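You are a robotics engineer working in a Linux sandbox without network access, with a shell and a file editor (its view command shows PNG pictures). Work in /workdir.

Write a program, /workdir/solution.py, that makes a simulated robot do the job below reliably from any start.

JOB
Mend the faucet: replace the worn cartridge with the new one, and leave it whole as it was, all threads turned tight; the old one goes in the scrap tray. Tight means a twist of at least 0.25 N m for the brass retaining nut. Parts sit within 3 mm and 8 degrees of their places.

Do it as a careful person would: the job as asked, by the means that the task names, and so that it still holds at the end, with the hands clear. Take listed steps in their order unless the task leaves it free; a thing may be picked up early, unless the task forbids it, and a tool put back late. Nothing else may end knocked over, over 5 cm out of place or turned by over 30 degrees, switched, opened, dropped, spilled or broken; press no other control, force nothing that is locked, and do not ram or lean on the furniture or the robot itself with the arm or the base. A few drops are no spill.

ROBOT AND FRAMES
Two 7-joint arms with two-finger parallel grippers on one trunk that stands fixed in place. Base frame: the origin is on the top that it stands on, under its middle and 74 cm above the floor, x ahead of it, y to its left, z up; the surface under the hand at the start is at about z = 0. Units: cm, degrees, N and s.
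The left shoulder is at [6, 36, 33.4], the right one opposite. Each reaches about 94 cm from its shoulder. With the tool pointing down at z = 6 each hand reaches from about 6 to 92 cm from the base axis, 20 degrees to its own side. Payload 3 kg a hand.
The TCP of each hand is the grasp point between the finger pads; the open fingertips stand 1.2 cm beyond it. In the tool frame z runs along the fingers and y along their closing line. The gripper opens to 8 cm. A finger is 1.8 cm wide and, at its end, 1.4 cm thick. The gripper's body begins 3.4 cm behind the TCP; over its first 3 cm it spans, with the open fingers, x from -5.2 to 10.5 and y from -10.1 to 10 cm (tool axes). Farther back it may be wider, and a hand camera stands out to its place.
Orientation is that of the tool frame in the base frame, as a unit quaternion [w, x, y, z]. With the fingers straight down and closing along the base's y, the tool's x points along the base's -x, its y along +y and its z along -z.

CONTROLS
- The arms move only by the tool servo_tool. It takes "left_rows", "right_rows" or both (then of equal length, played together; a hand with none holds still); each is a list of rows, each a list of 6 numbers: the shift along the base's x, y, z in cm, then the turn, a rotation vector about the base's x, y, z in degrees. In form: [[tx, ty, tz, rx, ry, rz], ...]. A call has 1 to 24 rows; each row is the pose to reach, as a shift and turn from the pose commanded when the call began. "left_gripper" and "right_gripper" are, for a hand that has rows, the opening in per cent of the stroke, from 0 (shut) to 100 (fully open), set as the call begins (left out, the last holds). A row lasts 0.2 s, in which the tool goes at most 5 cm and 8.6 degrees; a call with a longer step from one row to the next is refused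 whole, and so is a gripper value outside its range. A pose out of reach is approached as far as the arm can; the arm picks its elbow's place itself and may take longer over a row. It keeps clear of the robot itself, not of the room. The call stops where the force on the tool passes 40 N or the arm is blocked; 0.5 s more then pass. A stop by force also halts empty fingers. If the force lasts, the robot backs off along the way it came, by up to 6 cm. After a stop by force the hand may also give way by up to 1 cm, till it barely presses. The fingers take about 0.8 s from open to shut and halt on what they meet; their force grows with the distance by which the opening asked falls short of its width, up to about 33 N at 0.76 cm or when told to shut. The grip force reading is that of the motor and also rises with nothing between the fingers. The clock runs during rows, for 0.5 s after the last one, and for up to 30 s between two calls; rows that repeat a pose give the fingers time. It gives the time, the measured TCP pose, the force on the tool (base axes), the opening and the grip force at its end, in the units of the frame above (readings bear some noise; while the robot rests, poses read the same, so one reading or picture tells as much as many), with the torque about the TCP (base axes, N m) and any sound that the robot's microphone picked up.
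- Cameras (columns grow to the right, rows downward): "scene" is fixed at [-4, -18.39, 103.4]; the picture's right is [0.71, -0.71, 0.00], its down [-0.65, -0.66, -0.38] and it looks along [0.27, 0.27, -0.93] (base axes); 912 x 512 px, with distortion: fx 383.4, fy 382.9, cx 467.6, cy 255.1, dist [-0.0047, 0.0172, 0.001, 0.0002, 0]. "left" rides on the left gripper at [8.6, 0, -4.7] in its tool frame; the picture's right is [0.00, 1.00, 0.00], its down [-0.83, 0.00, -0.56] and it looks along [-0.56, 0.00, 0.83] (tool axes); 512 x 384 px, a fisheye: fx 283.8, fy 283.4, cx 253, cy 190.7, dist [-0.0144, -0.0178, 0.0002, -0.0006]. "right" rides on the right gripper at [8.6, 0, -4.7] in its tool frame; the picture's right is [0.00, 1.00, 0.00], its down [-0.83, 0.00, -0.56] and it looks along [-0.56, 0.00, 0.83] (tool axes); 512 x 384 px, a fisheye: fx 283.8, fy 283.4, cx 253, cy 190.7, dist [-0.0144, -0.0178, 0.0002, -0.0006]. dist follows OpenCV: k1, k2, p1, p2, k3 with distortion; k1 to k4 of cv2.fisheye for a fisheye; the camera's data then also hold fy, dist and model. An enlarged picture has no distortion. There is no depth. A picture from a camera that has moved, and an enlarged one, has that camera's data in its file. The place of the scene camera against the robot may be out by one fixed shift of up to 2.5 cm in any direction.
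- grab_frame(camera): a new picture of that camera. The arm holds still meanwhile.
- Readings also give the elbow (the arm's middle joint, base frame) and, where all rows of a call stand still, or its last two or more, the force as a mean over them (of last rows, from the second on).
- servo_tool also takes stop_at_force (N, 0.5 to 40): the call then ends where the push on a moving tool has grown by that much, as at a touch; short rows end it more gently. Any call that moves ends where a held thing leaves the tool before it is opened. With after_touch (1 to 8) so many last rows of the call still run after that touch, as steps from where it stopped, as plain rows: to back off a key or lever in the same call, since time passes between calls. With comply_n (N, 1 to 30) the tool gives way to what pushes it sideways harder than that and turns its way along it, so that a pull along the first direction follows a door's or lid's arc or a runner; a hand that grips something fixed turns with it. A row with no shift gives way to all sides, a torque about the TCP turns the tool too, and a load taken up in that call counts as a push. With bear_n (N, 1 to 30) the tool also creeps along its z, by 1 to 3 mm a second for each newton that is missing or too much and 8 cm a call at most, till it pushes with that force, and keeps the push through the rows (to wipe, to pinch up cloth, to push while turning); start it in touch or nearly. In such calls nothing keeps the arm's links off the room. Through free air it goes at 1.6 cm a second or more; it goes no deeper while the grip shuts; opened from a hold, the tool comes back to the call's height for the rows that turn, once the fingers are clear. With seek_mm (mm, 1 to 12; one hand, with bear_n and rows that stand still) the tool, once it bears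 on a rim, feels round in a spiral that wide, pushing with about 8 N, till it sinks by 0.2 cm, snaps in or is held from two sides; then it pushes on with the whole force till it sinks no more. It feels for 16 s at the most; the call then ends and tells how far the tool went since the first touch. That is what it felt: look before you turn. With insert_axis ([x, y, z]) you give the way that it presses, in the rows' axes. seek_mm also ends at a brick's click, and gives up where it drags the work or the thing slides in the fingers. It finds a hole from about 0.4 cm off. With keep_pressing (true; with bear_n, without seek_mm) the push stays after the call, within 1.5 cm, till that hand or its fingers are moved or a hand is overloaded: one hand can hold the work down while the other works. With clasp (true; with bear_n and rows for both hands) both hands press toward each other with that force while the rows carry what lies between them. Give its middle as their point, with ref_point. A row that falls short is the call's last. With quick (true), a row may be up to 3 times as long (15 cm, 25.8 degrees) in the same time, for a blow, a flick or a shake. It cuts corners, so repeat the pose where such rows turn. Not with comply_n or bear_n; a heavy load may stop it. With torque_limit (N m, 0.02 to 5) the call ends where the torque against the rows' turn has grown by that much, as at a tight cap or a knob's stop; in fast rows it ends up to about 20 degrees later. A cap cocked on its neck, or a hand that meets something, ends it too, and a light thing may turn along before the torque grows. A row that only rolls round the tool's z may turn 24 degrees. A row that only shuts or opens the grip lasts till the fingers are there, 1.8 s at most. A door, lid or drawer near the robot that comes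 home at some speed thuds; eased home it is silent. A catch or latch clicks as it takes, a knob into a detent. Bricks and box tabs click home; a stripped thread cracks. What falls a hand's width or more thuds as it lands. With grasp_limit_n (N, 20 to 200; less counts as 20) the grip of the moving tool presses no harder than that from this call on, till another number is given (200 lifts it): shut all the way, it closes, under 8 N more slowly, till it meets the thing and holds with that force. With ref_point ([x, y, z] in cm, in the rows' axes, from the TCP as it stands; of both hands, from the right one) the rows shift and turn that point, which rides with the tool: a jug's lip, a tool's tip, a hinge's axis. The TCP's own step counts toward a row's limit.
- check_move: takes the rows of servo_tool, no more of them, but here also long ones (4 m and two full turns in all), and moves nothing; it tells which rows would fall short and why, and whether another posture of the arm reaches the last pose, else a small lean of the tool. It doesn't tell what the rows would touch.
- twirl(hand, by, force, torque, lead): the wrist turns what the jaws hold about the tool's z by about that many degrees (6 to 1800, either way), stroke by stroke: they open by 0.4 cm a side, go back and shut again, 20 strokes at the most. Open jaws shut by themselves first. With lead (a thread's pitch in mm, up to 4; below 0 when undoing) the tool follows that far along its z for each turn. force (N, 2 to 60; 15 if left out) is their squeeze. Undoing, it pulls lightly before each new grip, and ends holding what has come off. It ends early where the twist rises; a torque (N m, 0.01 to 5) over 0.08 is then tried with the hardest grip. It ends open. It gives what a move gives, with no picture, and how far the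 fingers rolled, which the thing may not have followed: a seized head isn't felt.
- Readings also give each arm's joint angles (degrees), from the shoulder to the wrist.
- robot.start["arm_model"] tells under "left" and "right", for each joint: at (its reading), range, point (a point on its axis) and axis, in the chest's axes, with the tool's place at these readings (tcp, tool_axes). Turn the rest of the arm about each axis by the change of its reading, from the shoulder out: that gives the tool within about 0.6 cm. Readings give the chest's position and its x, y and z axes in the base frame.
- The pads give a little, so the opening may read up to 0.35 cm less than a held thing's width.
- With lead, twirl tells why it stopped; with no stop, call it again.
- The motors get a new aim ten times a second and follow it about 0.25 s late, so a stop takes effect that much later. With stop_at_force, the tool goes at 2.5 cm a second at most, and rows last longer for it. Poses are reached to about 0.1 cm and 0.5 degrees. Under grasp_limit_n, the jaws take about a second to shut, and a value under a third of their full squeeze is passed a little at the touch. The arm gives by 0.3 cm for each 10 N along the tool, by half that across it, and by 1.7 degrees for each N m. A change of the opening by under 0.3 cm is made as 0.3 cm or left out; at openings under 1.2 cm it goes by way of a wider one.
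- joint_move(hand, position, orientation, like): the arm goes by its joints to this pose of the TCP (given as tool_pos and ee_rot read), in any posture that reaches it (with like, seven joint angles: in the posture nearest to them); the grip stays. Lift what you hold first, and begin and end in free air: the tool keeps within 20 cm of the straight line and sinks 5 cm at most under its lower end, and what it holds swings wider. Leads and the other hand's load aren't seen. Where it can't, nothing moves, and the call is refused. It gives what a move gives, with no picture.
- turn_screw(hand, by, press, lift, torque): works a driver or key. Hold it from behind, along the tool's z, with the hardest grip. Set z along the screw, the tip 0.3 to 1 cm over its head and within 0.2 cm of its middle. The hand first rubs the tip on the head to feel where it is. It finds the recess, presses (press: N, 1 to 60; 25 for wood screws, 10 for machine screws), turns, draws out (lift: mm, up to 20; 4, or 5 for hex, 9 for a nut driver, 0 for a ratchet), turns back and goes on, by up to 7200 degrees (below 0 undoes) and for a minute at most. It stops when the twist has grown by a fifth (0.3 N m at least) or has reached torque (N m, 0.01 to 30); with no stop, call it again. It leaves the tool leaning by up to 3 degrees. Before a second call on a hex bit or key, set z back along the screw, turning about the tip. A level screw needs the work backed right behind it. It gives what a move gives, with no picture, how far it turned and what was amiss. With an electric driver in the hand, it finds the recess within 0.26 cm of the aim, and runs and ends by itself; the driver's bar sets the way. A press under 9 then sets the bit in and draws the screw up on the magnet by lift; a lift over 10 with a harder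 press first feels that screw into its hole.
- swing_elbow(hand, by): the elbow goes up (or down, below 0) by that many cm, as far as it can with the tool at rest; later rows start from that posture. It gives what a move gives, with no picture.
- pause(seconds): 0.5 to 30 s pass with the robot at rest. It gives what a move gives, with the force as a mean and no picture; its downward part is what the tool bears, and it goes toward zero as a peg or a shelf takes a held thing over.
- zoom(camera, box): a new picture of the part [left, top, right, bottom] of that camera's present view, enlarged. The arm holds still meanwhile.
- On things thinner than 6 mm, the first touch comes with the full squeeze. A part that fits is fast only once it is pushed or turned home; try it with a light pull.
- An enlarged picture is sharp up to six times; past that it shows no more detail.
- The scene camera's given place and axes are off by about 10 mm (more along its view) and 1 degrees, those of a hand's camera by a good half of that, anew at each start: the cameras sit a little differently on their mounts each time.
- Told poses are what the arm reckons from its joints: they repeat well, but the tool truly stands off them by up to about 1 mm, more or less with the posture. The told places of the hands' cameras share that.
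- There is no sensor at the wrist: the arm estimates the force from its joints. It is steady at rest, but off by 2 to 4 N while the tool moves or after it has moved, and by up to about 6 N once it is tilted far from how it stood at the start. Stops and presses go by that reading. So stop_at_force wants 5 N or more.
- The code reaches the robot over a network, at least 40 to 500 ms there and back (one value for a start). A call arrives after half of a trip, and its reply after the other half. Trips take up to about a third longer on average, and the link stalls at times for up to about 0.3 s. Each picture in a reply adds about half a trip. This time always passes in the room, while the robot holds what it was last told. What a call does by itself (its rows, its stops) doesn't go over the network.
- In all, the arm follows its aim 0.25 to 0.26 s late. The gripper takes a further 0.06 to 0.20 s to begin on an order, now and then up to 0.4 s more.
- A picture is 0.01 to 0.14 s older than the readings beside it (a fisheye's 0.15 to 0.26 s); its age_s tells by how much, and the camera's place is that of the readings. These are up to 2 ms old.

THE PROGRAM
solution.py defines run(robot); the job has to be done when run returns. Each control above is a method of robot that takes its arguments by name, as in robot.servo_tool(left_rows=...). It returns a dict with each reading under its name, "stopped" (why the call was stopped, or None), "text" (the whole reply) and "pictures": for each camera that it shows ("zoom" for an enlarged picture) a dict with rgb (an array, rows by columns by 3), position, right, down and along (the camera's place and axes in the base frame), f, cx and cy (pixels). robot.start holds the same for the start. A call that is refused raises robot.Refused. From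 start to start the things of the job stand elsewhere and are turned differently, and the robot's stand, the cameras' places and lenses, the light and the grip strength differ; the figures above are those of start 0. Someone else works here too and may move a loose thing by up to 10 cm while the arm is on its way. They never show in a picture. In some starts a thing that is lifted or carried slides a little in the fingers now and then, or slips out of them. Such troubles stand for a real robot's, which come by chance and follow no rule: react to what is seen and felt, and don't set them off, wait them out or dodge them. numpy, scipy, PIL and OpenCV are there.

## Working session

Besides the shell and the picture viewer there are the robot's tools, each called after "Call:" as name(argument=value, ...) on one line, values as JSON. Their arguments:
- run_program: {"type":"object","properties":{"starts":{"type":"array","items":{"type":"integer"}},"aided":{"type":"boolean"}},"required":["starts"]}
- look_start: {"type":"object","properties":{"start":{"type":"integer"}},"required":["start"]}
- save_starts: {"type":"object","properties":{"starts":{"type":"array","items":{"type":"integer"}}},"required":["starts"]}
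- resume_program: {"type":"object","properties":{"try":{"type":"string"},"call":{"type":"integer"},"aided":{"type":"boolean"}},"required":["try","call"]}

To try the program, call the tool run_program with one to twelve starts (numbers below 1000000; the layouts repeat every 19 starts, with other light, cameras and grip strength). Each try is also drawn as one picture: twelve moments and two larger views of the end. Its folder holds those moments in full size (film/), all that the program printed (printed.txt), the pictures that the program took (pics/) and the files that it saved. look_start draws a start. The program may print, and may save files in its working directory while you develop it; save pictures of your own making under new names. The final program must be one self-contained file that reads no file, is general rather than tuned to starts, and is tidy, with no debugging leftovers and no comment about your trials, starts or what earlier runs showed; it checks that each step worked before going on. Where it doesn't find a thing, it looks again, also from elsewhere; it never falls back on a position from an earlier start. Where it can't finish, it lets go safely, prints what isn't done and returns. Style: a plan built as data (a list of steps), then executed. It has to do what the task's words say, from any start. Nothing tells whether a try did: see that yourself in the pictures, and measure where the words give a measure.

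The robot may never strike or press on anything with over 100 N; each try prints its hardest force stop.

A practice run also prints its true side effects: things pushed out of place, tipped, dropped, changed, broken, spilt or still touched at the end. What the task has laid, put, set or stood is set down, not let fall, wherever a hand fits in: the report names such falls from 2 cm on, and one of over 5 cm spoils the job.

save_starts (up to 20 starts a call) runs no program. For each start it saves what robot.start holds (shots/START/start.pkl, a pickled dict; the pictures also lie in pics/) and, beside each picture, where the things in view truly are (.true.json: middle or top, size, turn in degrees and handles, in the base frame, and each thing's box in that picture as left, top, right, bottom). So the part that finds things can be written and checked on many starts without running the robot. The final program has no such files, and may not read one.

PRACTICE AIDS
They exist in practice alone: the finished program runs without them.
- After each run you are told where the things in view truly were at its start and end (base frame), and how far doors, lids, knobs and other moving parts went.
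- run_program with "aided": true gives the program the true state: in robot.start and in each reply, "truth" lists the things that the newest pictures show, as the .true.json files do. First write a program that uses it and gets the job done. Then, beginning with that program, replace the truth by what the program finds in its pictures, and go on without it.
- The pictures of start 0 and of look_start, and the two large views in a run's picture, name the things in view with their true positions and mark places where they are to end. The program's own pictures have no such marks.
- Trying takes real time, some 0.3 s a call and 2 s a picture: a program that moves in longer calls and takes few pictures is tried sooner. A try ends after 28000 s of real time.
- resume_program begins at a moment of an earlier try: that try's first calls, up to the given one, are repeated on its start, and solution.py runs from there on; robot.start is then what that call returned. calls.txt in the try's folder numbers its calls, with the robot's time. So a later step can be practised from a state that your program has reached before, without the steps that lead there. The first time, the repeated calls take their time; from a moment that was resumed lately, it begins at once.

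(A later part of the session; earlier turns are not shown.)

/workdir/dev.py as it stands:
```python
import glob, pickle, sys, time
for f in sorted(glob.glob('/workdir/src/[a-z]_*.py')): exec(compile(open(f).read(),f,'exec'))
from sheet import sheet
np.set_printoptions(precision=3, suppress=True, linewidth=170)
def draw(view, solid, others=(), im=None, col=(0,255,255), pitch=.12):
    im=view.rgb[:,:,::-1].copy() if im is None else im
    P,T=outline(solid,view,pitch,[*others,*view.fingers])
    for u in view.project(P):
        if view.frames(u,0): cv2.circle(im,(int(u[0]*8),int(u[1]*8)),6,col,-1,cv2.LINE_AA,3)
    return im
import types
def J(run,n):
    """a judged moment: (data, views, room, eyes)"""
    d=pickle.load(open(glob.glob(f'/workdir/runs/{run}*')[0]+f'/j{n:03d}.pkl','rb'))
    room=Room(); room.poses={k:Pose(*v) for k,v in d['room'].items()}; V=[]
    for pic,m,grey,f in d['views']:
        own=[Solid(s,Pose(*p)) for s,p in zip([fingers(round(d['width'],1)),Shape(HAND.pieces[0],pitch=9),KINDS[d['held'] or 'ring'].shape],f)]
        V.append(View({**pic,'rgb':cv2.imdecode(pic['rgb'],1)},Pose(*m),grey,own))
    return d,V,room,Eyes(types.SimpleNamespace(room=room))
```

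```bash
cd /workdir && cat src/h_grasps.py
```

```text
# ---------------------------------------------------------------- choosing how to move a part

# Pick and place are tool poses; over_pick and over_place lie in free air before them.
Transfer = namedtuple("Transfer", "arm grip pick over_pick place over_place")
PITCHES = (0, 15, -15, 30, -30, 40, -40, -50, -56)


def opening(grip):
    return min(8.0, grip.width + 1.6) if grip.width else 0.0


def backed_off(tool):
    return tool * Pose(-9 * UP)


def grasps(name, pose, pitches):
    """The tool poses that hold the part where it lies, each with its cost and its grip."""
    kind, axis = KINDS[name], pose.R[:, 2]
    lying = abs(axis[2]) < 0.85
    down = -UP if lying else -axis * np.sign(axis[2])
    for grip in kind.grips:
        if grip is ENDS:
            lines = [axis, -axis]
        elif grip.flats or not lying:
            lines = [pose.R @ turn(rz=angle)[:, 1] for angle in grip.flats or range(0, 360, 15)]
        else:
            lines = [side * unit(np.cross(UP, axis)) for side in (-1, 1)]
        centre = pose(vec(grip.x, 0, grip.z if axis[2] > 0.85 else grip.middle))
        floor = max(0, pose(kind.shape.skin)[:, 2].min()) + grip.shoulder * (axis[2] > 0.85)
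        for (order, line), pitch in product(enumerate(lines), pitches):
            if abs(line @ down) < 0.15:
                across = unit(np.cross(line, down))
                R = np.c_[across, line, np.cross(across, line)] @ turn(ry=pitch)
                lowest = floor + 0.2 + 1.2 * abs(R[2, 2]) + 0.9 * abs(R[2, 0]) + (grip.width / 2 + 2) * abs(R[2, 1])
                cost = abs(pitch) / 8 + grip.cost + {HUB: 0.5 * order, STEM: 5 * lying}.get(grip, 0)
                yield cost, grip, Pose(centre + max(0, lowest - centre[2]) * UP, R)


def second_holds(name, grasp, width):
    """The grips, with tool poses in the part's frame, by which a second hand can take a held part from its top."""
    kind = KINDS[name]
    first = [Solid(shape, grasp.inverse()) for shape in (fingers(round(width, 1)), HAND)]
    for grip in [NECK] if kind.shape is CARTRIDGE else kind.grips[:1]:
        hand = np.r_[fingers(round(opening(grip), 1)).skin, fingers(grip.width).skin, HAND.skin]
        for angle in grip.flats or range(0, 360, 15):
            hold = Pose(grip.z * UP, turn(rz=angle) @ DOWN)
            if gap_to(first, hold(hand)).min() > 0.5:
                yield grip, hold


class Planner:
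    """Chooses the arm, the grasp and the place with which a part can be taken to one of several goals."""

    def __init__(self, pilot):
        self.pilot, self.room = pilot, pilot.room
        self.tried = []

    def repeats(self, name, pick):
        """How often about that grasp has been chosen for the part before."""
        offsets = (pick.inverse() * earlier for part, earlier in self.tried if part == name)
        return sum(np.linalg.norm(off.p) < 1 and np.linalg.norm(turn_of(off.R)) < 25 for off in offsets)

    def transfer(self, name, goals, twist=0, to_pass=False):
        """The easiest transfer; goals gives, for an arm and its tool pose on the part, part poses with their costs.

        With a twist (1 to tighten, -1 to undo), the wrist is to have room for the strokes; with to_pass, the
        fingers are to leave room for those of the other hand.
        """
        pilot, pose, choices, shafts = self.pilot, self.room.poses[name], [], {}

        def shaft(arm, place, width, grasp):
            key = (arm, width, *place.p.round(), *(place.R * 8).round().ravel())
            if key not in shafts or shafts[key]:
                shafts[key] = pilot.shaft(arm, place, width, name, grasp, TO_SET_DOWN)
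            return shafts[key]

        straight = self.room.on_faucet(name) and KINDS[name].shape is not CARTRIDGE
        for arm, (cost, grip, pick) in product(pilot.arms, grasps(name, pose, (0,) if straight else PITCHES)):
            cost += arm.strain(pick) + 2 * (arm is not pilot.arm) + arm.swing(pick) / 200 + 3 * self.repeats(name, pick)
            if cost < np.inf:
                cost += min((cost for cost, _ in islice(goals(arm, pick), 24)), default=np.inf)
                cost += abs(twist * (arm.joints(pick)[6] - MIDDLE[6] + 75 * twist * arm.sign)) / 30
                choices.append((cost, arm, grip, pick))
        for cost, arm, grip, pick in sorted(choices, key=lambda choice: choice[0]):
            grasp, width = pick.inverse() * pose, opening(grip)
            over_pick = cost < np.inf and pilot.shaft(arm, pick, width, name, grasp, TO_LIFT)
            if not over_pick or to_pass and not any(second_holds(name, grasp, grip.width)):
                continue
            places = (goal * grasp.inverse() for _, goal in goals(arm, pick))
            ends = ((place, shaft(arm, place, width, grasp)) for place in islice(places, 900))
            there = None
            for place, over_place in islice((pair for pair in ends if pair[1]), 6):
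                if there is None:
                    pilot.use(arm)
                    there = pilot.route(arm, arm.pose, over_pick, width)
                    if there is None or not arm.reaches(there + [pick]):
                        break
                del self.room.poses[name]
                on = pilot.route(arm, over_pick, over_place, grip.width, Solid(KINDS[name].shape, grasp))
                self.room.poses[name] = place * grasp
                away = on and pilot.route(arm, over_place, arm.rest, width)
                self.room.poses[name] = pose
                if away and arm.reaches(there + [pick] + on + [place]):
                    self.tried.append((name, pick))
                    return Transfer(arm, grip, pick, over_pick, place, over_place)
        return None

    def into_faucet(self, name):
        """The part in its seat; a round one goes back turned as it was, if that can be done."""
        kind, seat = KINDS[name], self.room.seat(name)

        def goals(arm, pick):
            grasp = pick.inverse() * self.room.poses[name]
            square = -grasp.R[2, 2] > (0.8 if kind.shape is CARTRIDGE else 0.99) and abs(grasp.inverse().p[0]) < 2
            if square and self.room.poses[name].lean < 40:
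                turns = [0] if kind.repeat == 360 else range(0, 360, 30)
                poses = [(3.0 * (angle and not kind.repeat), seat * Pose(R=turn(rz=angle))) for angle in turns]
                yield from self.ranked(arm, grasp, poses)
        return goals

    def ranked(self, arm, grasp, goals):
        rated = [(cost + arm.strain(goal * grasp.inverse()), goal) for cost, goal in goals]
        return sorted((pair for pair in rated if pair[0] < np.inf), key=lambda pair: pair[0])

    def elbow_room(self, spots, *without):
        return np.min([gap_to(self.room.solids(*without), spots * [1, 1, 0] + z * UP, 14) for z in (1, 6, 9)], axis=0)

    def free_spots(self):
        """Free places on the bench; those with open room all round them come first, and then the near ones."""
        spots = vec(30, -5, 0) + grid(35, 2.5)
        spots = spots[(spots[:, 0] > 8) & (spots[:, 0] < 55) & (self.elbow_room(spots) > 6.5)]
        costs = np.linalg.norm(spots - self.room.poses["faucet"].p, axis=1) / 10 - self.elbow_room(spots, *STACK)
        return spots[np.argsort(costs)]

    def onto(self, name, spots, lean=0):
        """The part set down at one of the spots with that lean: upright, on its side (90) or upside down (180)."""
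        shape, pose = KINDS[name].shape, self.room.poses[name]
        axis = pose.R[:, 2]
        tip = tilt_between(axis, unit(axis * [1, 1, 0]) if lean == 90 else UP * np.cos(np.radians(lean)))
        slacks = [(0,), (0, 6, 12), ()][round(abs(pose.lean - lean) / 90)]
        laid = [resting(shape, turn(*(tip - slack * unit(tip))) @ pose.R, middle_of(shape)) for slack in slacks]

        def goals(arm, pick):
            grasp = pick.inverse() * pose
            fitting = [rest for rest in laid if (rest * grasp.inverse())(HAND.skin)[:, 2].min() + spots[0, 2] > 0.5]
            for rest, (rank, spot) in product(fitting[:1], enumerate(spots)):
                turned = [(abs(angle) / 120 + rank / 20, Pose(spot, turn(rz=angle)) * rest)
                          for angle in range(-180, 180, 45)]
                yield from (pair for pair in self.ranked(arm, grasp, turned) if pair[0] < rank / 20 + 2.5)
        return goals

    def meetings(self):
        """Poses for the hand that holds a part, each with a grip and a hold by which the other hand can take it."""
        pilot, giver, choices = self.pilot, self.pilot.arm, []
        taker = pilot.other(giver)
        holds = list(second_holds(giver.held, giver.grasp, giver.gripped))
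        for (grip, hold), x, y, yaw, roll in product(holds, (30, 40), (-10, 0, 10), (-40, 0, 40), range(0, 360, 45)):
            pick = Pose((x, y, HIGH), turn(rz=yaw) @ turn(rx=90 * taker.sign) @ turn(rz=roll) @ DOWN)
            place = pick * hold.inverse() * giver.grasp.inverse()
            cost = taker.strain(pick) + abs(yaw) / 40 + abs(y) / 20
            if cost < np.inf:
                choices.append((cost + giver.strain(place), place, grip, hold, pick))
        for cost, place, grip, hold, pick in sorted(choices, key=lambda choice: choice[0]):
            hands = [taker.body_at(pose, opening(grip)) for pose in (pick, backed_off(pick))]
            if cost < np.inf and pilot.clearance(giver, giver.body_at(backed_off(place), 8)) > WIDE:
                giver.wait_at(place)
                gaps = [pilot.clearance(taker, hand) for hand in hands]
                giver.wait_at(giver.rest)
                if gaps[0] > NARROW and gaps[1] > WIDE:
                    yield place, grip, hold

    def strokes(self, name):
        """Where shut fingertips may come down, how low, and shifts that then tip the part over or bring it out."""
        kind, pose = KINDS[name], self.room.poses[name]
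        skin, core = pose(kind.shape.skin), self.room.core(name)
        if kind.shape is not CARTRIDGE and abs(pose.lean - 90) < 30:
            axis = unit(pose.R[:, 2] * [1, 1, 0])
            return [([core + 3.6 * side], core[2] + 0.4, [-5 * side]) for side in (axis, -axis)]
        shifts = np.array([length * turn(rz=angle)[:, 0] for length in (0, 5, 9) for angle in range(0, 360, 30)])
        ends = self.room.middle(name) + shifts
        merits = self.elbow_room(ends, name) - np.maximum(16 - ends[:, 0], 0) - np.maximum(ends[:, 0] - 50, 0)
        raised, shares = skin[skin[:, 2] > skin[:, 2].min() + 0.3], np.linspace(0.3, 1, 5)[:, None, None]
        shifts = [shifts[k] for k in np.argsort(-merits) if merits[k] > merits[0] + 1
                  and gap_to(self.room.solids(name), raised + shares * shifts[k]).min() > 0]
        spots = [pose(core_of(kind.shape) + [x, 0, 0]) for x in {grip.x for grip in kind.grips}]
        return [(spots + [core + 1.3 * unit(shift) for shift in shifts[:2]], skin[:, 2].min() + 0.4, shifts)]

    def touch(self, name, spot, lowest, R):
        """The tool pose, turned by R, at which shut fingertips that come down at the spot meet the part."""
        tips = fingers(0).skin @ R.T
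        end = tips[tips[:, 2] < tips[:, 2].min() + 0.05].mean(axis=0)
        places = spot * [1, 1, 0] - end + np.arange(lowest + 8, lowest, -0.1)[:, None] * UP
        clear = gap_to([self.room.solid(name)], places[:, None] + tips, 0.5).min(axis=1) > 0.2
        return Pose(places[np.cumprod(clear).sum() - 1], R)

    def nudge(self, name):
        """The easiest stroke of the fingertips that tips or drags the part, as a transfer without a grip."""
        pilot, pose = self.pilot, self.room.poses[name]
        for spots, lowest, shifts in self.strokes(name):
            choices = []
            for spot, yaw, pitch in product(spots, range(0, 360, 30), PITCHES):
                start = self.touch(name, spot, lowest, turn(rz=yaw) @ DOWN @ turn(ry=pitch))
                choices += [(abs(pitch) / 20 + arm.strain(start) + 3 * self.repeats(name, start), arm, start)
                            for arm in pilot.arms if pilot.clearance(arm, arm.body_at(start, 0), name) > NARROW]
            choices = ((arm, start, pilot.shaft(arm, start, 0, name, start.inverse() * pose, -np.inf))
                       for _, arm, start in sorted(choices, key=lambda choice: choice[0]))
            for shift, (arm, start, over) in product(shifts, islice((entry for entry in choices if entry[2]), 12)):
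                way = [start.moved(share * shift) for share in (0, 0.3, 0.6, 1)]
                if all(pilot.clearance(arm, arm.body_at(at, 0), name) > NARROW for at in way):
                    pilot.use(arm)
                    there = pilot.route(arm, arm.pose, over, 0)
                    if there and arm.reaches(there + way):
                        self.tried.append((name, start))
                        return Transfer(arm, FINGERTIPS, start, over, way[-1], over)
        return None
```

```bash
cd /workdir && cat src/i_job.py
```

```text
# ---------------------------------------------------------------- the job

class Job:
    """The steps of the repair. Each one can be begun anew after a setback."""

    def __init__(self, robot):
        self.robot = robot
        self.room = Room()
        self.pilot = Pilot(robot, self.room)
        self.eyes, self.planner = Eyes(self.pilot), Planner(self.pilot)
        self.overview, self.lost = [], {}

    @property
    def arm(self):
        return self.pilot.arm

    def make_way(self, _):
        for arm in self.pilot.arms:
            arm.move([arm.pose.moved(max(0, HIGH - arm.pose.p[2]) * UP)])
            arm.sweep(arm.rest)

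    def survey(self, _):
        """Look over the bench from high up until the faucet, the tray and the leaflet are found."""
        arm = self.arm
        for place in ((28, -3), (34, 14), (38, -16)):
            for yaw in (0, 90, 180):
                arm.sweep(Pose((*place, HIGH), turn(rz=yaw) @ DOWN))
                self.overview.append(arm.look())
            arm.grey = np.median([view.chroma() + view.grey for view in self.overview], axis=(0, 1, 2))
            self.overview = [View(view.picture, arm.mount, arm.grey, view.fingers) for view in self.overview]
            for name, step in (("faucet", 0.7), ("tray", 0.7), ("leaflet", 1.5)):
                if name not in self.room.poses and (name == "faucet" or "faucet" in self.room.poses):
                    centre, span = (vec(50, 0, 0), 24) if name == "leaflet" else (vec(28, 0, 0), 36)
                    match = self.eyes.spot(self.overview[-3:], name, centre, span, step)
                    if match.support > 0.5 * SURE:
                        self.room.poses[name] = match.pose
            if {"faucet", "tray", "leaflet"} <= set(self.room.poses):
                break
        if not {"faucet", "tray"} <= set(self.room.poses):
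            raise Setback("the faucet or the tray is nowhere to be seen")
        self.assemble()
        left = self.pilot.arms[1]
        left.choose_rest(max(38, self.room.poses["faucet"].p[1] + 38))
        left.sweep(left.rest)

    def assemble(self):
        self.room.poses["barrel"] = self.room.poses["faucet"]
        self.room.poses.update({name: self.room.seat(name) for name in STACK})

    def calibrate(self, side):
        self.pilot.use(next(arm for arm in self.pilot.arms if arm.side == side))
        arm = self.arm
        if not self.pilot.face(self.room.poses["faucet"].p + DOTS_HEIGHT * UP, 20, 30) or arm is not self.arm:
            raise Setback(f"the {side} camera doesn't get to the faucet")
        view = arm.look()
        arm.grey = np.median(view.chroma() + view.grey, axis=(0, 1))
        views = self.eyes.calibrate()
        if side == "right":
            self.overview = [View(view.picture, arm.mount, arm.grey, view.fingers) for view in self.overview]
            for name, step in (("faucet", 0.3), ("tray", 0.3), ("leaflet", 0.9)):
                if name in self.room.poses:
                    match = self.eyes.spot(self.overview, name, self.room.poses[name].p, 6 * step, step)
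                    self.room.poses[name] = match.pose or self.room.poses[name]
            self.assemble()
            match = self.eyes.judge(views, "dome", [self.room.poses["dome"]], STANDING, 0.4)
            if match.support < SURE:
                raise Setback("the dome can't be made out")
            self.room.poses["faucet"] = Pose(match.pose.p * [1, 1, 0], turn(rz=self.room.poses["faucet"].yaw))
            self.assemble()
            self.room.poses["lever"] *= Pose(R=turn(ry=-4))

    def find(self, name):
        match = self.eyes.spot(self.overview, name, vec(24, -5, 0), 30, 0.4, [UPRIGHT])
        if match.pose is None or not self.eyes.inspect(name, match.pose(core_of(KINDS[name].shape))):
            self.eyes.locate(name, self.room.poses["faucet"].p)

    def recover(self):
        """Get back to empty fingers in free air, with every part's place known."""
        arm = self.arm
        if arm.held and not arm.holds() and not self.caught():
            self.lost[arm.held] = arm.load().pose.p
            arm.held = None
        if arm.exit:
            if not arm.held:
                arm.open(max(arm.width, min(8.0, arm.gripped + 1.6)))
            self.leave()
        for arm in self.pilot.arms:
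            if arm.held:
                self.pilot.use(arm)
                self.put_away()
        for name in list(self.lost):
            self.eyes.locate(name, self.lost[name])
            del self.lost[name]

    def caught(self):
        """Whether the fingers have shut on a thinner piece of a cartridge that slid in them."""
        arm, name = self.arm, self.arm.held
        if KINDS[name].shape is CARTRIDGE:
            arm.held = None
            arm.open(0)
            arm.held = name
            for grip in (STEM, NECK):
                if abs(arm.width - grip.width) < 0.45:
                    arm.gripped = arm.width
                    arm.grasp *= Pose((arm.grasp.inverse().p[2] - grip.z) * UP)
                    self.eyes.measure_load()
        return arm.holds()

    def leave(self):
        """Draw the hand out to free air as it is turned; there, roll the wrist back if it is near its stop."""
        arm = self.arm
        arm.move([Pose(arm.exit.p, arm.pose.R)], 1.0)
        arm.exit = None
        if arm.joints(arm.pose) is None or arm.joints(arm.pose.moved(4 * UP)) is None:
            roll = np.clip(MIDDLE[6] - arm.angles[6], -60, 60)
            arm.move([arm.pose * Pose(R=turn(rz=roll * arm.sign))])

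    def put_away(self):
        """Set the part in the fingers down at a free spot, upright if that can be done."""
        arm, name, spots = self.arm, self.arm.held, self.planner.free_spots()
        plumb = Pose(arm.pose.p, DOWN)
        self.room.poses[name] = plumb * arm.grasp
        choices = [self.planner.onto(name, spots, lean)(arm, plumb) for lean in (0, 180, 90)]
        del self.room.poses[name]
        for goals in choices:
            ends = ((goal, self.pilot.shaft(arm, goal * arm.grasp.inverse(), arm.gripped + 1.6, name, arm.grasp, TO_SET_DOWN))
                    for _, goal in islice(goals, 0, 300, 3))
            for goal, over in islice((pair for pair in ends if pair[1]), 20):
                if self.pilot.travel(over):
                    return self.set_down(goal)
        raise Setback(f"there is no place for the {name}")

    def reach_for(self, name, transfer):
        """Bring the open fingers round the part, with a last look at it as soon as it is in sight."""
        arm, room, planned = transfer.arm, self.room, self.room.poses[name]
        arm.gripped = transfer.grip.width
        arm.open(opening(transfer.grip))
        if not self.pilot.travel(transfer.over_pick):
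            raise Setback(f"there is no way to the {name}")
        self.lost[name], arm.exit = room.core(name), transfer.over_pick
        way = [transfer.over_pick, *dense([transfer.over_pick, transfer.pick], 1.0)]
        lookout = next((pose for pose in way if self.eyes.would_see(name, pose)), way[-1])
        met = lookout is not way[0] and arm.move([lookout], 0.5, touch=8)
        if met or not self.eyes.check(name):
            raise Setback(f"the {name} isn't where it was")
        pick = room.poses[name] * planned.inverse() * transfer.pick
        arm.exit = pick.moved(transfer.over_pick.p - transfer.pick.p)
        arm.move([pick.moved(lookout.p - transfer.pick.p)])
        if arm.move([pick], 0.5, touch=8):
            raise Setback(f"the hand met something on its way to the {name}")

    def close_on(self, name, grip):
        arm = self.arm
        arm.open(0)
        if abs(arm.width - grip.width) > 0.45:
            raise Setback(f"the fingers didn't close on the {name}")
        arm.held, arm.gripped, arm.grasp = name, arm.width, arm.pose.inverse() * self.room.poses.pop(name)

    def pick(self, name, transfer):
        """Take the part and bring it over its new place; return the pose that it is to have there."""
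        arm, room, grip = transfer.arm, self.room, transfer.grip
        goal = transfer.place * transfer.pick.inverse() * room.poses[name]
        self.reach_for(name, transfer)
        pick = arm.pose
        if name == "nut" and room.on_faucet(name):
            self.unscrew()
            room.poses[name] = arm.pose * pick.inverse() * room.poses[name]
        self.close_on(name, grip)
        del self.lost[name]
        arm.move([arm.pose.moved(0.8 * unit(arm.exit.p - arm.pose.p))], 0.2)
        self.leave()
        if not self.pilot.travel(transfer.over_place):
            raise Setback(f"there is no way on with the {name}")
        return goal

    def unscrew(self):
        """Turn the nut until a light pull lifts it off its thread."""
        arm, loose = self.arm, self.room.poses["nut"].p[2] > KINDS["nut"].seat + 0.3
        for _ in range(5):
            if loose:
                arm.open(0)
                if not arm.move([arm.pose.moved(UP)], 0.15, touch=12):
                    return
            loose = arm.order(self.robot.twirl, hand=arm.side, by=-720, force=60, lead=-THREAD_PITCH_MM)["stopped"]
        raise Setback("the nut doesn't come off its thread")

    def hand_over(self, _):
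        """Pass the held part to the other hand, which takes it from its top and then stands it on the bench."""
        pilot, giver, name = self.pilot, self.arm, self.arm.held
        self.measure_load()
        meeting = next((meeting for meeting in islice(self.planner.meetings(), 8) if pilot.travel(meeting[0])), None)
        if meeting is None:
            raise Setback(f"the hands find no place to pass the {name}")
        self.measure_load()
        self.room.poses[name] = giver.load().pose
        pilot.change_hands()
        taker, grip, pick = self.arm, meeting[1], self.room.poses[name] * meeting[2]
        taker.gripped = grip.width
        taker.open(opening(grip))
        if not pilot.travel(backed_off(pick)):
            raise Setback(f"the {taker.side} hand doesn't get to the {name}")
        taker.exit = taker.pose
        if taker.move([pick], 0.5, touch=10):
            raise Setback(f"the hand met something on its way to the {name}")
        self.close_on(name, grip)
        taker.exit, giver.exit, giver.held = None, backed_off(giver.pose), None
        pilot.change_hands()
        self.recover()

    def measure_load(self):
        view = self.eyes.measure_load()
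        if not view:
            raise Setback(f"the {self.arm.held} can't be made out in the fingers")
        return view

    def release(self):
        arm = self.arm
        name, self.room.poses[arm.held], arm.held = arm.held, arm.load().pose, None
        self.lost[name] = self.room.core(name)
        arm.open(arm.gripped + 1.6)
        self.leave()

    def set_down(self, goal):
        """Lower the held part to the goal until it touches, and let go."""
        arm, name = self.arm, self.arm.held
        self.eyes.measure_load()
        place, floor = goal * arm.grasp.inverse(), goal(KINDS[name].shape.skin)[:, 2].min()

        def height(tool):
            lowest = np.r_[tool(fingers(round(arm.width, 1)).skin), (tool * arm.grasp)(KINDS[name].shape.skin)]
            return lowest[:, 2].min() - floor

        place, arm.exit = place.moved(-height(place) * UP), arm.pose
        met = arm.move([place.moved(0.8 * UP)], 0.5, touch=8) or arm.move([place.moved(-2 * UP)], 0.12, touch=6)
        if not met or abs(height(arm.pose)) > 0.45 and self.eyes.measure_load() and height(arm.pose) > 0.45:
            raise Setback(f"the {name} doesn't come to stand where it should")
        self.release()
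        if goal.lean < 2:
            self.room.poses[name] = Pose(self.room.poses[name].p * [1, 1, 0] + goal.p * UP, turn(rz=self.room.poses[name].yaw))
            if self.eyes.check(name):
                del self.lost[name]
        self.recover()

    def lower(self, pose):
        """Lower the held part, placed and turned like that pose, into the faucet until it touches."""
        below = pose.moved((KINDS[self.arm.held].seat - 0.4 - pose.p[2]) * UP)
        self.arm.move([below * self.arm.grasp.inverse()], 0.12, touch=6)

    def is_down(self):
        """Whether the held part is as deep as it sinks by itself. If it seems not, it may have slid in the fingers."""
        arm = self.arm
        height = KINDS[arm.held].seat + {"nut": 0.9, "dome": 0.4}.get(arm.held, 0.2)
        if arm.load().pose.p[2] > height:
            self.eyes.measure_load()
        return arm.load().pose.p[2] <= height

    def seat(self, goal):
        """Line the held part up with the faucet, lower it home and let go."""
        arm, name = self.arm, self.arm.held
        kind, arm.exit = KINDS[name], arm.pose
        for height in (arm.load().pose.p[2] - 0.3, kind.mouth + 0.9, kind.mouth + 0.4):
            guide, support = self.eyes.judge([self.measure_load()], kind.guide, [self.room.poses[kind.guide]], FIXED, 0.25)
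            if support > SURE:
                R = turn(rz=guide.yaw) if kind.shape is CARTRIDGE else goal.R
                goal = Pose(guide.p * [1, 1, 0] + kind.seat * UP, R)
            above = goal.moved((min(height, arm.load().pose.p[2]) - kind.seat) * UP)
            if arm.move([above * arm.grasp.inverse()], 0.4, touch=8):
                raise Setback(f"the {name} met something over the faucet")
        self.lower(goal)
        if not self.is_down():
            arm.press(10, seek=3)
        for twist in (5, -5, 10, -10) if kind.repeat == 360 else ():
            if not self.is_down():
                turned = Pose(arm.load().pose.p + 0.7 * UP, turn(rz=twist) @ goal.R)
                arm.move([arm.pose.moved(0.7 * UP), turned * arm.grasp.inverse()], 0.3)
                self.lower(turned)
        if not self.is_down():
            raise Setback(f"the {name} doesn't go home")
        if name == "dome":
            arm.press(28)
        self.release()
        if self.eyes.check(name):
            del self.lost[name]
        self.recover()

    def move_to(self, name, goals, finish):
        """Carry the part to one of the goals and finish there; tell whether any hand could."""
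        twist = -1 if name == "nut" and self.room.on_faucet(name) else 0
        transfer = self.planner.transfer(name, goals, twist, to_pass=finish == self.hand_over)
        if transfer:
            finish(self.pick(name, transfer))
        return bool(transfer)

    def shift(self, name):
        """Stand the part at a free spot, if need be by way of the other hand; failing that, lay it there as it lies."""
        spots, lean = self.planner.free_spots(), 90 * round(self.room.poses[name].lean / 90)
        ways = [(0, self.set_down)] + [(lean, self.hand_over), (lean, self.set_down)] * bool(lean)
        moved = any(self.move_to(name, self.planner.onto(name, spots, end), finish) for end, finish in ways)
        if lean or not moved:
            self.lost[name] = self.room.core(name)
        if not moved:
            self.nudge(name)
        self.recover()

    def nudge(self, name):
        """With the fingertips, tip over or drag out a part that can't be gripped as it lies."""
        stroke = not self.room.on_faucet(name) and self.planner.nudge(name)
        if not stroke:
            raise Setback(f"no hand can move the {name}")
        self.reach_for(name, stroke)
        arm, start = self.arm, self.arm.pose
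        arm.move([start.moved(-0.5 * UP)], 0.12, touch=7)
        arm.move([arm.pose.moved(stroke.place.p - stroke.pick.p)], 0.3, touch=25)
        arm.move([arm.pose.moved(UP), start.moved(UP)], 1.0)

    def take_off(self, name):
        if self.room.on_faucet(name):
            self.shift(name)

    def scrap(self, name):
        for _ in range(4):
            self.eyes.find_tray()
            if self.room.in_tray(name):
                return
            spots = self.room.poses["tray"](grid(1.5, 1.5)[[4, 1, 3, 5, 7]] + 0.4 * UP)
            lean = 0 if self.room.poses[name].lean < 45 else 90
            if not self.move_to(name, self.planner.onto(name, spots, lean), self.set_down):
                self.shift(name)
        raise Setback(f"the {name} isn't in the tray")

    def seated(self, name):
        offset = self.room.seat(name).inverse() * self.room.poses[name]
        return (np.hypot(*offset.p[:2]) < 0.3 and offset.p[2] < (1.0 if name == "nut" else 0.25) and offset.lean < 7
                and (KINDS[name].repeat != 360 or abs(offset.yaw) < 7))

    def install(self, name):
        for _ in range(5):
            if self.seated(name):
                return
            if not self.move_to(name, self.planner.into_faucet(name), self.seat):
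                self.shift(name)
        raise Setback(f"the {name} isn't in its seat")

    def tighten(self, name):
        self.install(name)
        transfer = self.planner.transfer(name, lambda arm, pick: [(0, self.room.poses[name])], 1)
        if not transfer:
            raise Setback(f"no hand gets to the {name}")
        self.reach_for(name, transfer)
        arm = self.arm
        for _ in range(4):
            reply = arm.order(self.robot.twirl, hand=arm.side, by=720, force=60, torque=0.45, lead=THREAD_PITCH_MM)
            if reply["stopped"]:
                break
        self.recover()
        if "rose to the torque" not in (reply["stopped"] or ""):
            raise Setback(f"the {name} didn't come tight: {reply['stopped']}")
        if self.room.poses[name].p[2] > KINDS[name].seat + 0.25:
            raise Setback(f"the {name} is tight, but not down")

    def finish(self, _):
        self.pilot.withdraw()


Step = namedtuple("Step", "text action thing")
PLAN = [
    Step("make way", Job.make_way, None),
    Step("survey the bench", Job.survey, None),
    Step("calibrate the right camera", Job.calibrate, "right"),
    Step("calibrate the left camera", Job.calibrate, "left"),
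    Step("find the new cartridge", Job.find, "new cartridge"),
    Step("take off the lever", Job.take_off, "lever"),
    Step("take off the dome", Job.take_off, "dome"),
    Step("unscrew the nut", Job.take_off, "nut"),
    Step("take off the ring", Job.take_off, "ring"),
    Step("put the worn cartridge in the tray", Job.scrap, "worn cartridge"),
    Step("put in the new cartridge", Job.install, "new cartridge"),
    Step("put on the ring", Job.install, "ring"),
    Step("put on the nut", Job.install, "nut"),
    Step("tighten the nut", Job.tighten, "nut"),
    Step("snap on the dome", Job.install, "dome"),
    Step("put on the lever", Job.install, "lever"),
    Step("take the hands away", Job.finish, None),
]
TRIES = 8


def carry_out(job, step):
    for _ in range(TRIES):
        try:
            job.recover()
            step.action(job, step.thing)
            return True
        except Setback as setback:
            print(f"{step.text}: {setback}")
    return False


def run(robot):
    job = Job(robot)
    for number, step in enumerate(PLAN):
        if not carry_out(job, step):
            job.lost.clear()
            carry_out(job, PLAN[-1])
            print("Not done:", "; ".join(left.text for left in PLAN[number:]))
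            return
    print("The faucet is mended.")
```

```bash
cd /workdir && cat mock.py t_why.py
```

```text
"""kinematic stand-in for the robot and the eyes: tests the planning only"""
from dev import *
import json
class Refused(Exception): pass
class Mock:
    Refused=Refused
    def __init__(s,n):
        s.start=pickle.load(open(f'/workdir/shots/{n}/start.pkl','rb')); s.r={k:v for k,v in s.start.items() if k!='pictures'}; s.calls=0; s.time=0; s.job=None
    def arm(s,h): return next(a for a in s.job.pilot.arms if a.side==h)
    def put(s,h,P):
        a=s.arm(h); q=a.joints(P); x,y,z,w=Rotation.from_matrix(P.R).as_quat(); s.calls+=1
        if q is None: print('   MOCK: out of reach',h,P.p); q=a.angles
        s.time+=.8+abs(q-a.angles).max()/35
        s.r={**s.r,h+'_tool_pos':P.p.tolist(),h+'_ee_rot':[w,x,y,z],h+'_joint angles':q.tolist(),'stopped':None,'text':'','heard':None}
        return s.r
    def servo_tool(s,**a):
        h='left' if 'left_rows' in a else 'right'; rows=a[h+'_rows']; arm=s.arm(h); row=vec(*rows[-1]); P=Pose(arm.pose.p+row[:3],turn(*row[3:])@arm.pose.R); stopped=None
        if 'stop_at_force' in a and a['stop_at_force']<7 and np.allclose(rows[-1],rows[-2] if len(rows)>1 else rows[-1]): P=P.moved((1.85 if arm.held and not s.job.room.poses['faucet'].local(P.p)[2]>9 else .45)*UP); stopped='touch'
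        r=s.put(h,P)
        if h+'_gripper' in a: r[h+'_width']=max(a[h+'_gripper']/12.5,arm.gripped or 0) if a[h+'_gripper']==0 else a[h+'_gripper']/12.5
        r['stopped']=stopped; r['heard']='snap'
        return r
    def joint_move(s,hand,position,orientation,like):
        w,x,y,z=orientation; return s.put(hand,Pose(position,Rotation.from_quat([x,y,z,w]).as_matrix()))
    def pause(s,seconds): return s.r
    def check_move(s,**a): s.calls+=1; return {'text':'every row is in reach'}
    def twirl(s,hand,by,**a): return {**s.r,'stopped':'it has come off its thread' if by<0 else 'rose to the torque'}
def truth(n):
    T={}
    for f in glob.glob(f'/workdir/shots/{n}/pics/*.true.json'):
        d=json.load(open(f))
        for t in (d if isinstance(d,list) else d.get('things',d.get('truth',[]))): T[t['name']]=t
    return T
def setup(n):
    rob=Mock(n); job=Job(rob); rob.job=job; T=truth(n); R=job.room
    F=vec(*T['trim dome']['centre'])*[1,1,0]
    R.poses['faucet']=Pose(F); R.poses['tray']=Pose(F+[0,20,0]); job.assemble(); R.poses['lever']*=Pose(R=turn(ry=-4))
    t=T['leaflet']; R.poses['leaflet']=Pose(vec(*t['centre'])*[1,1,0],turn(rz=t['yaw']+90))
    t=T['cartridge']; R.poses['new cartridge']=Pose(vec(*t['centre'])*[1,1,0],turn(rz=t['yaw']+90))
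    job.eyes.check=lambda *a,**k:True; job.eyes.measure_load=lambda:True; job.eyes.judge=lambda v,n,g,*a:Match(g[0],1)
    job.eyes.find_tray=lambda:None; job.eyes.locate=lambda name,last:R.poses.update({name:R.seat(name)})
    job.pilot.arms[1].choose_rest(max(38,F[1]+38)); job.make_way(None)
    return rob,job
def _t(pose): return f"({pose.p[0]:.0f},{pose.p[1]:.0f})y{Pose(R=turn(*-tilt_between(-UP, pose.R[:, 2])) @ pose.R @ DOWN).yaw:.0f}"+(f"/{180 - pose.lean:.0f}" if pose.lean<174 else "")
_tr=Planner.transfer
def _tr2(self,name,goals,*a,**k):
    t0=time.time(); t=_tr(self,name,goals,*a,**k); dt=time.time()-t0
    print(f"| {name[:3]}"+(f" {dt:.0f}s" if dt>5 else ""),t and f"{t.arm.side[0].upper()}{'n' if t.grip is NECK else ''} "+(_t(t.pick)+">" if 'cart' in name else '')+_t(t.place),end=' '); return t
Planner.transfer=_tr2
def resumed(run,step,layout):
    rob,job=setup(layout); st=pickle.load(open(glob.glob(f'/workdir/runs/{run}*')[0]+f'/state{step}.pkl','rb'))
    job.room.poses={k:Pose(*v) for k,v in st['room'].items()}; job.pilot.arm=job.pilot.arms[st['arm']]
    print({k:(p.p.round(1).tolist(),round(p.yaw)) for k,p in job.room.poses.items()})
    return rob,job
def blame(job,arm,pts,*without):
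    if pts is None: return 'unreach'
    R=job.room; names=['foot','pole','baseR','baseL','walls']+[k for k in R.poses if k not in without]+['other']
    g=[]
    for s,k in zip(R.solids(*without)+job.pilot.other(arm).solids,names+['other']*9):
        d=gap_to([s],pts,2.5); g.append((d.min(),k,pts[d.argmin()].round().tolist()))
    return '%.1f %s %s'%min(g)
if __name__=='__main__':
    for n in map(int,sys.argv[1:]):
        rob,job=setup(n); print('L',n,end=' '); job.pilot.arm=job.pilot.arms[1]
        for step in PLAN[5:]:
            if not carry_out(job,step): print('  FAILED',step.text); break
        print('calls',rob.calls,flush=True)
from mock import *
from mock import _t
import collections
def why(job,name,top=8):
    R=job.room; pilot=job.pilot; pose=R.poses[name]; out=[]
    for arm,(cost,grip,pick) in product(pilot.arms,grasps(name,pose,PITCHES)):
        if arm.strain(pick)==np.inf: continue
        w=opening(grip); res=[]
        for d in (UP,-pick.R[:,2]):
            g=[blame(job,arm,arm.body_at(pick.moved(r*d),w),name) for r in (0,2,4,6,9)] if gap_to(R.solids(name),pick(HAND.skin),1).min()>-.5 else ['-9 x']
            res.append(min(g,key=lambda s:float(s.split()[0]) if s!='unreach' else -5))
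        b=max(res,key=lambda s:float(s.split()[0]) if s!='unreach' else -5)
        out.append((float(b.split()[0]) if b!='unreach' else -5,arm.side,grip.width,_t(pick),b,bool(pilot.shaft(arm,pick,w,name,pick.inverse()*pose,TO_LIFT)) if b[0]!='-' else False))
    for o in sorted(out,key=lambda o:-o[0])[:top]: print('  ',o[1:])
if __name__=='__main__':
  for n in map(int,sys.argv[1:]):
    rob,job=setup(n); R=job.room
    for k in STACK: R.poses.pop(k)
    print(n,R.poses['new cartridge'].p); why(job,'new cartridge')
```

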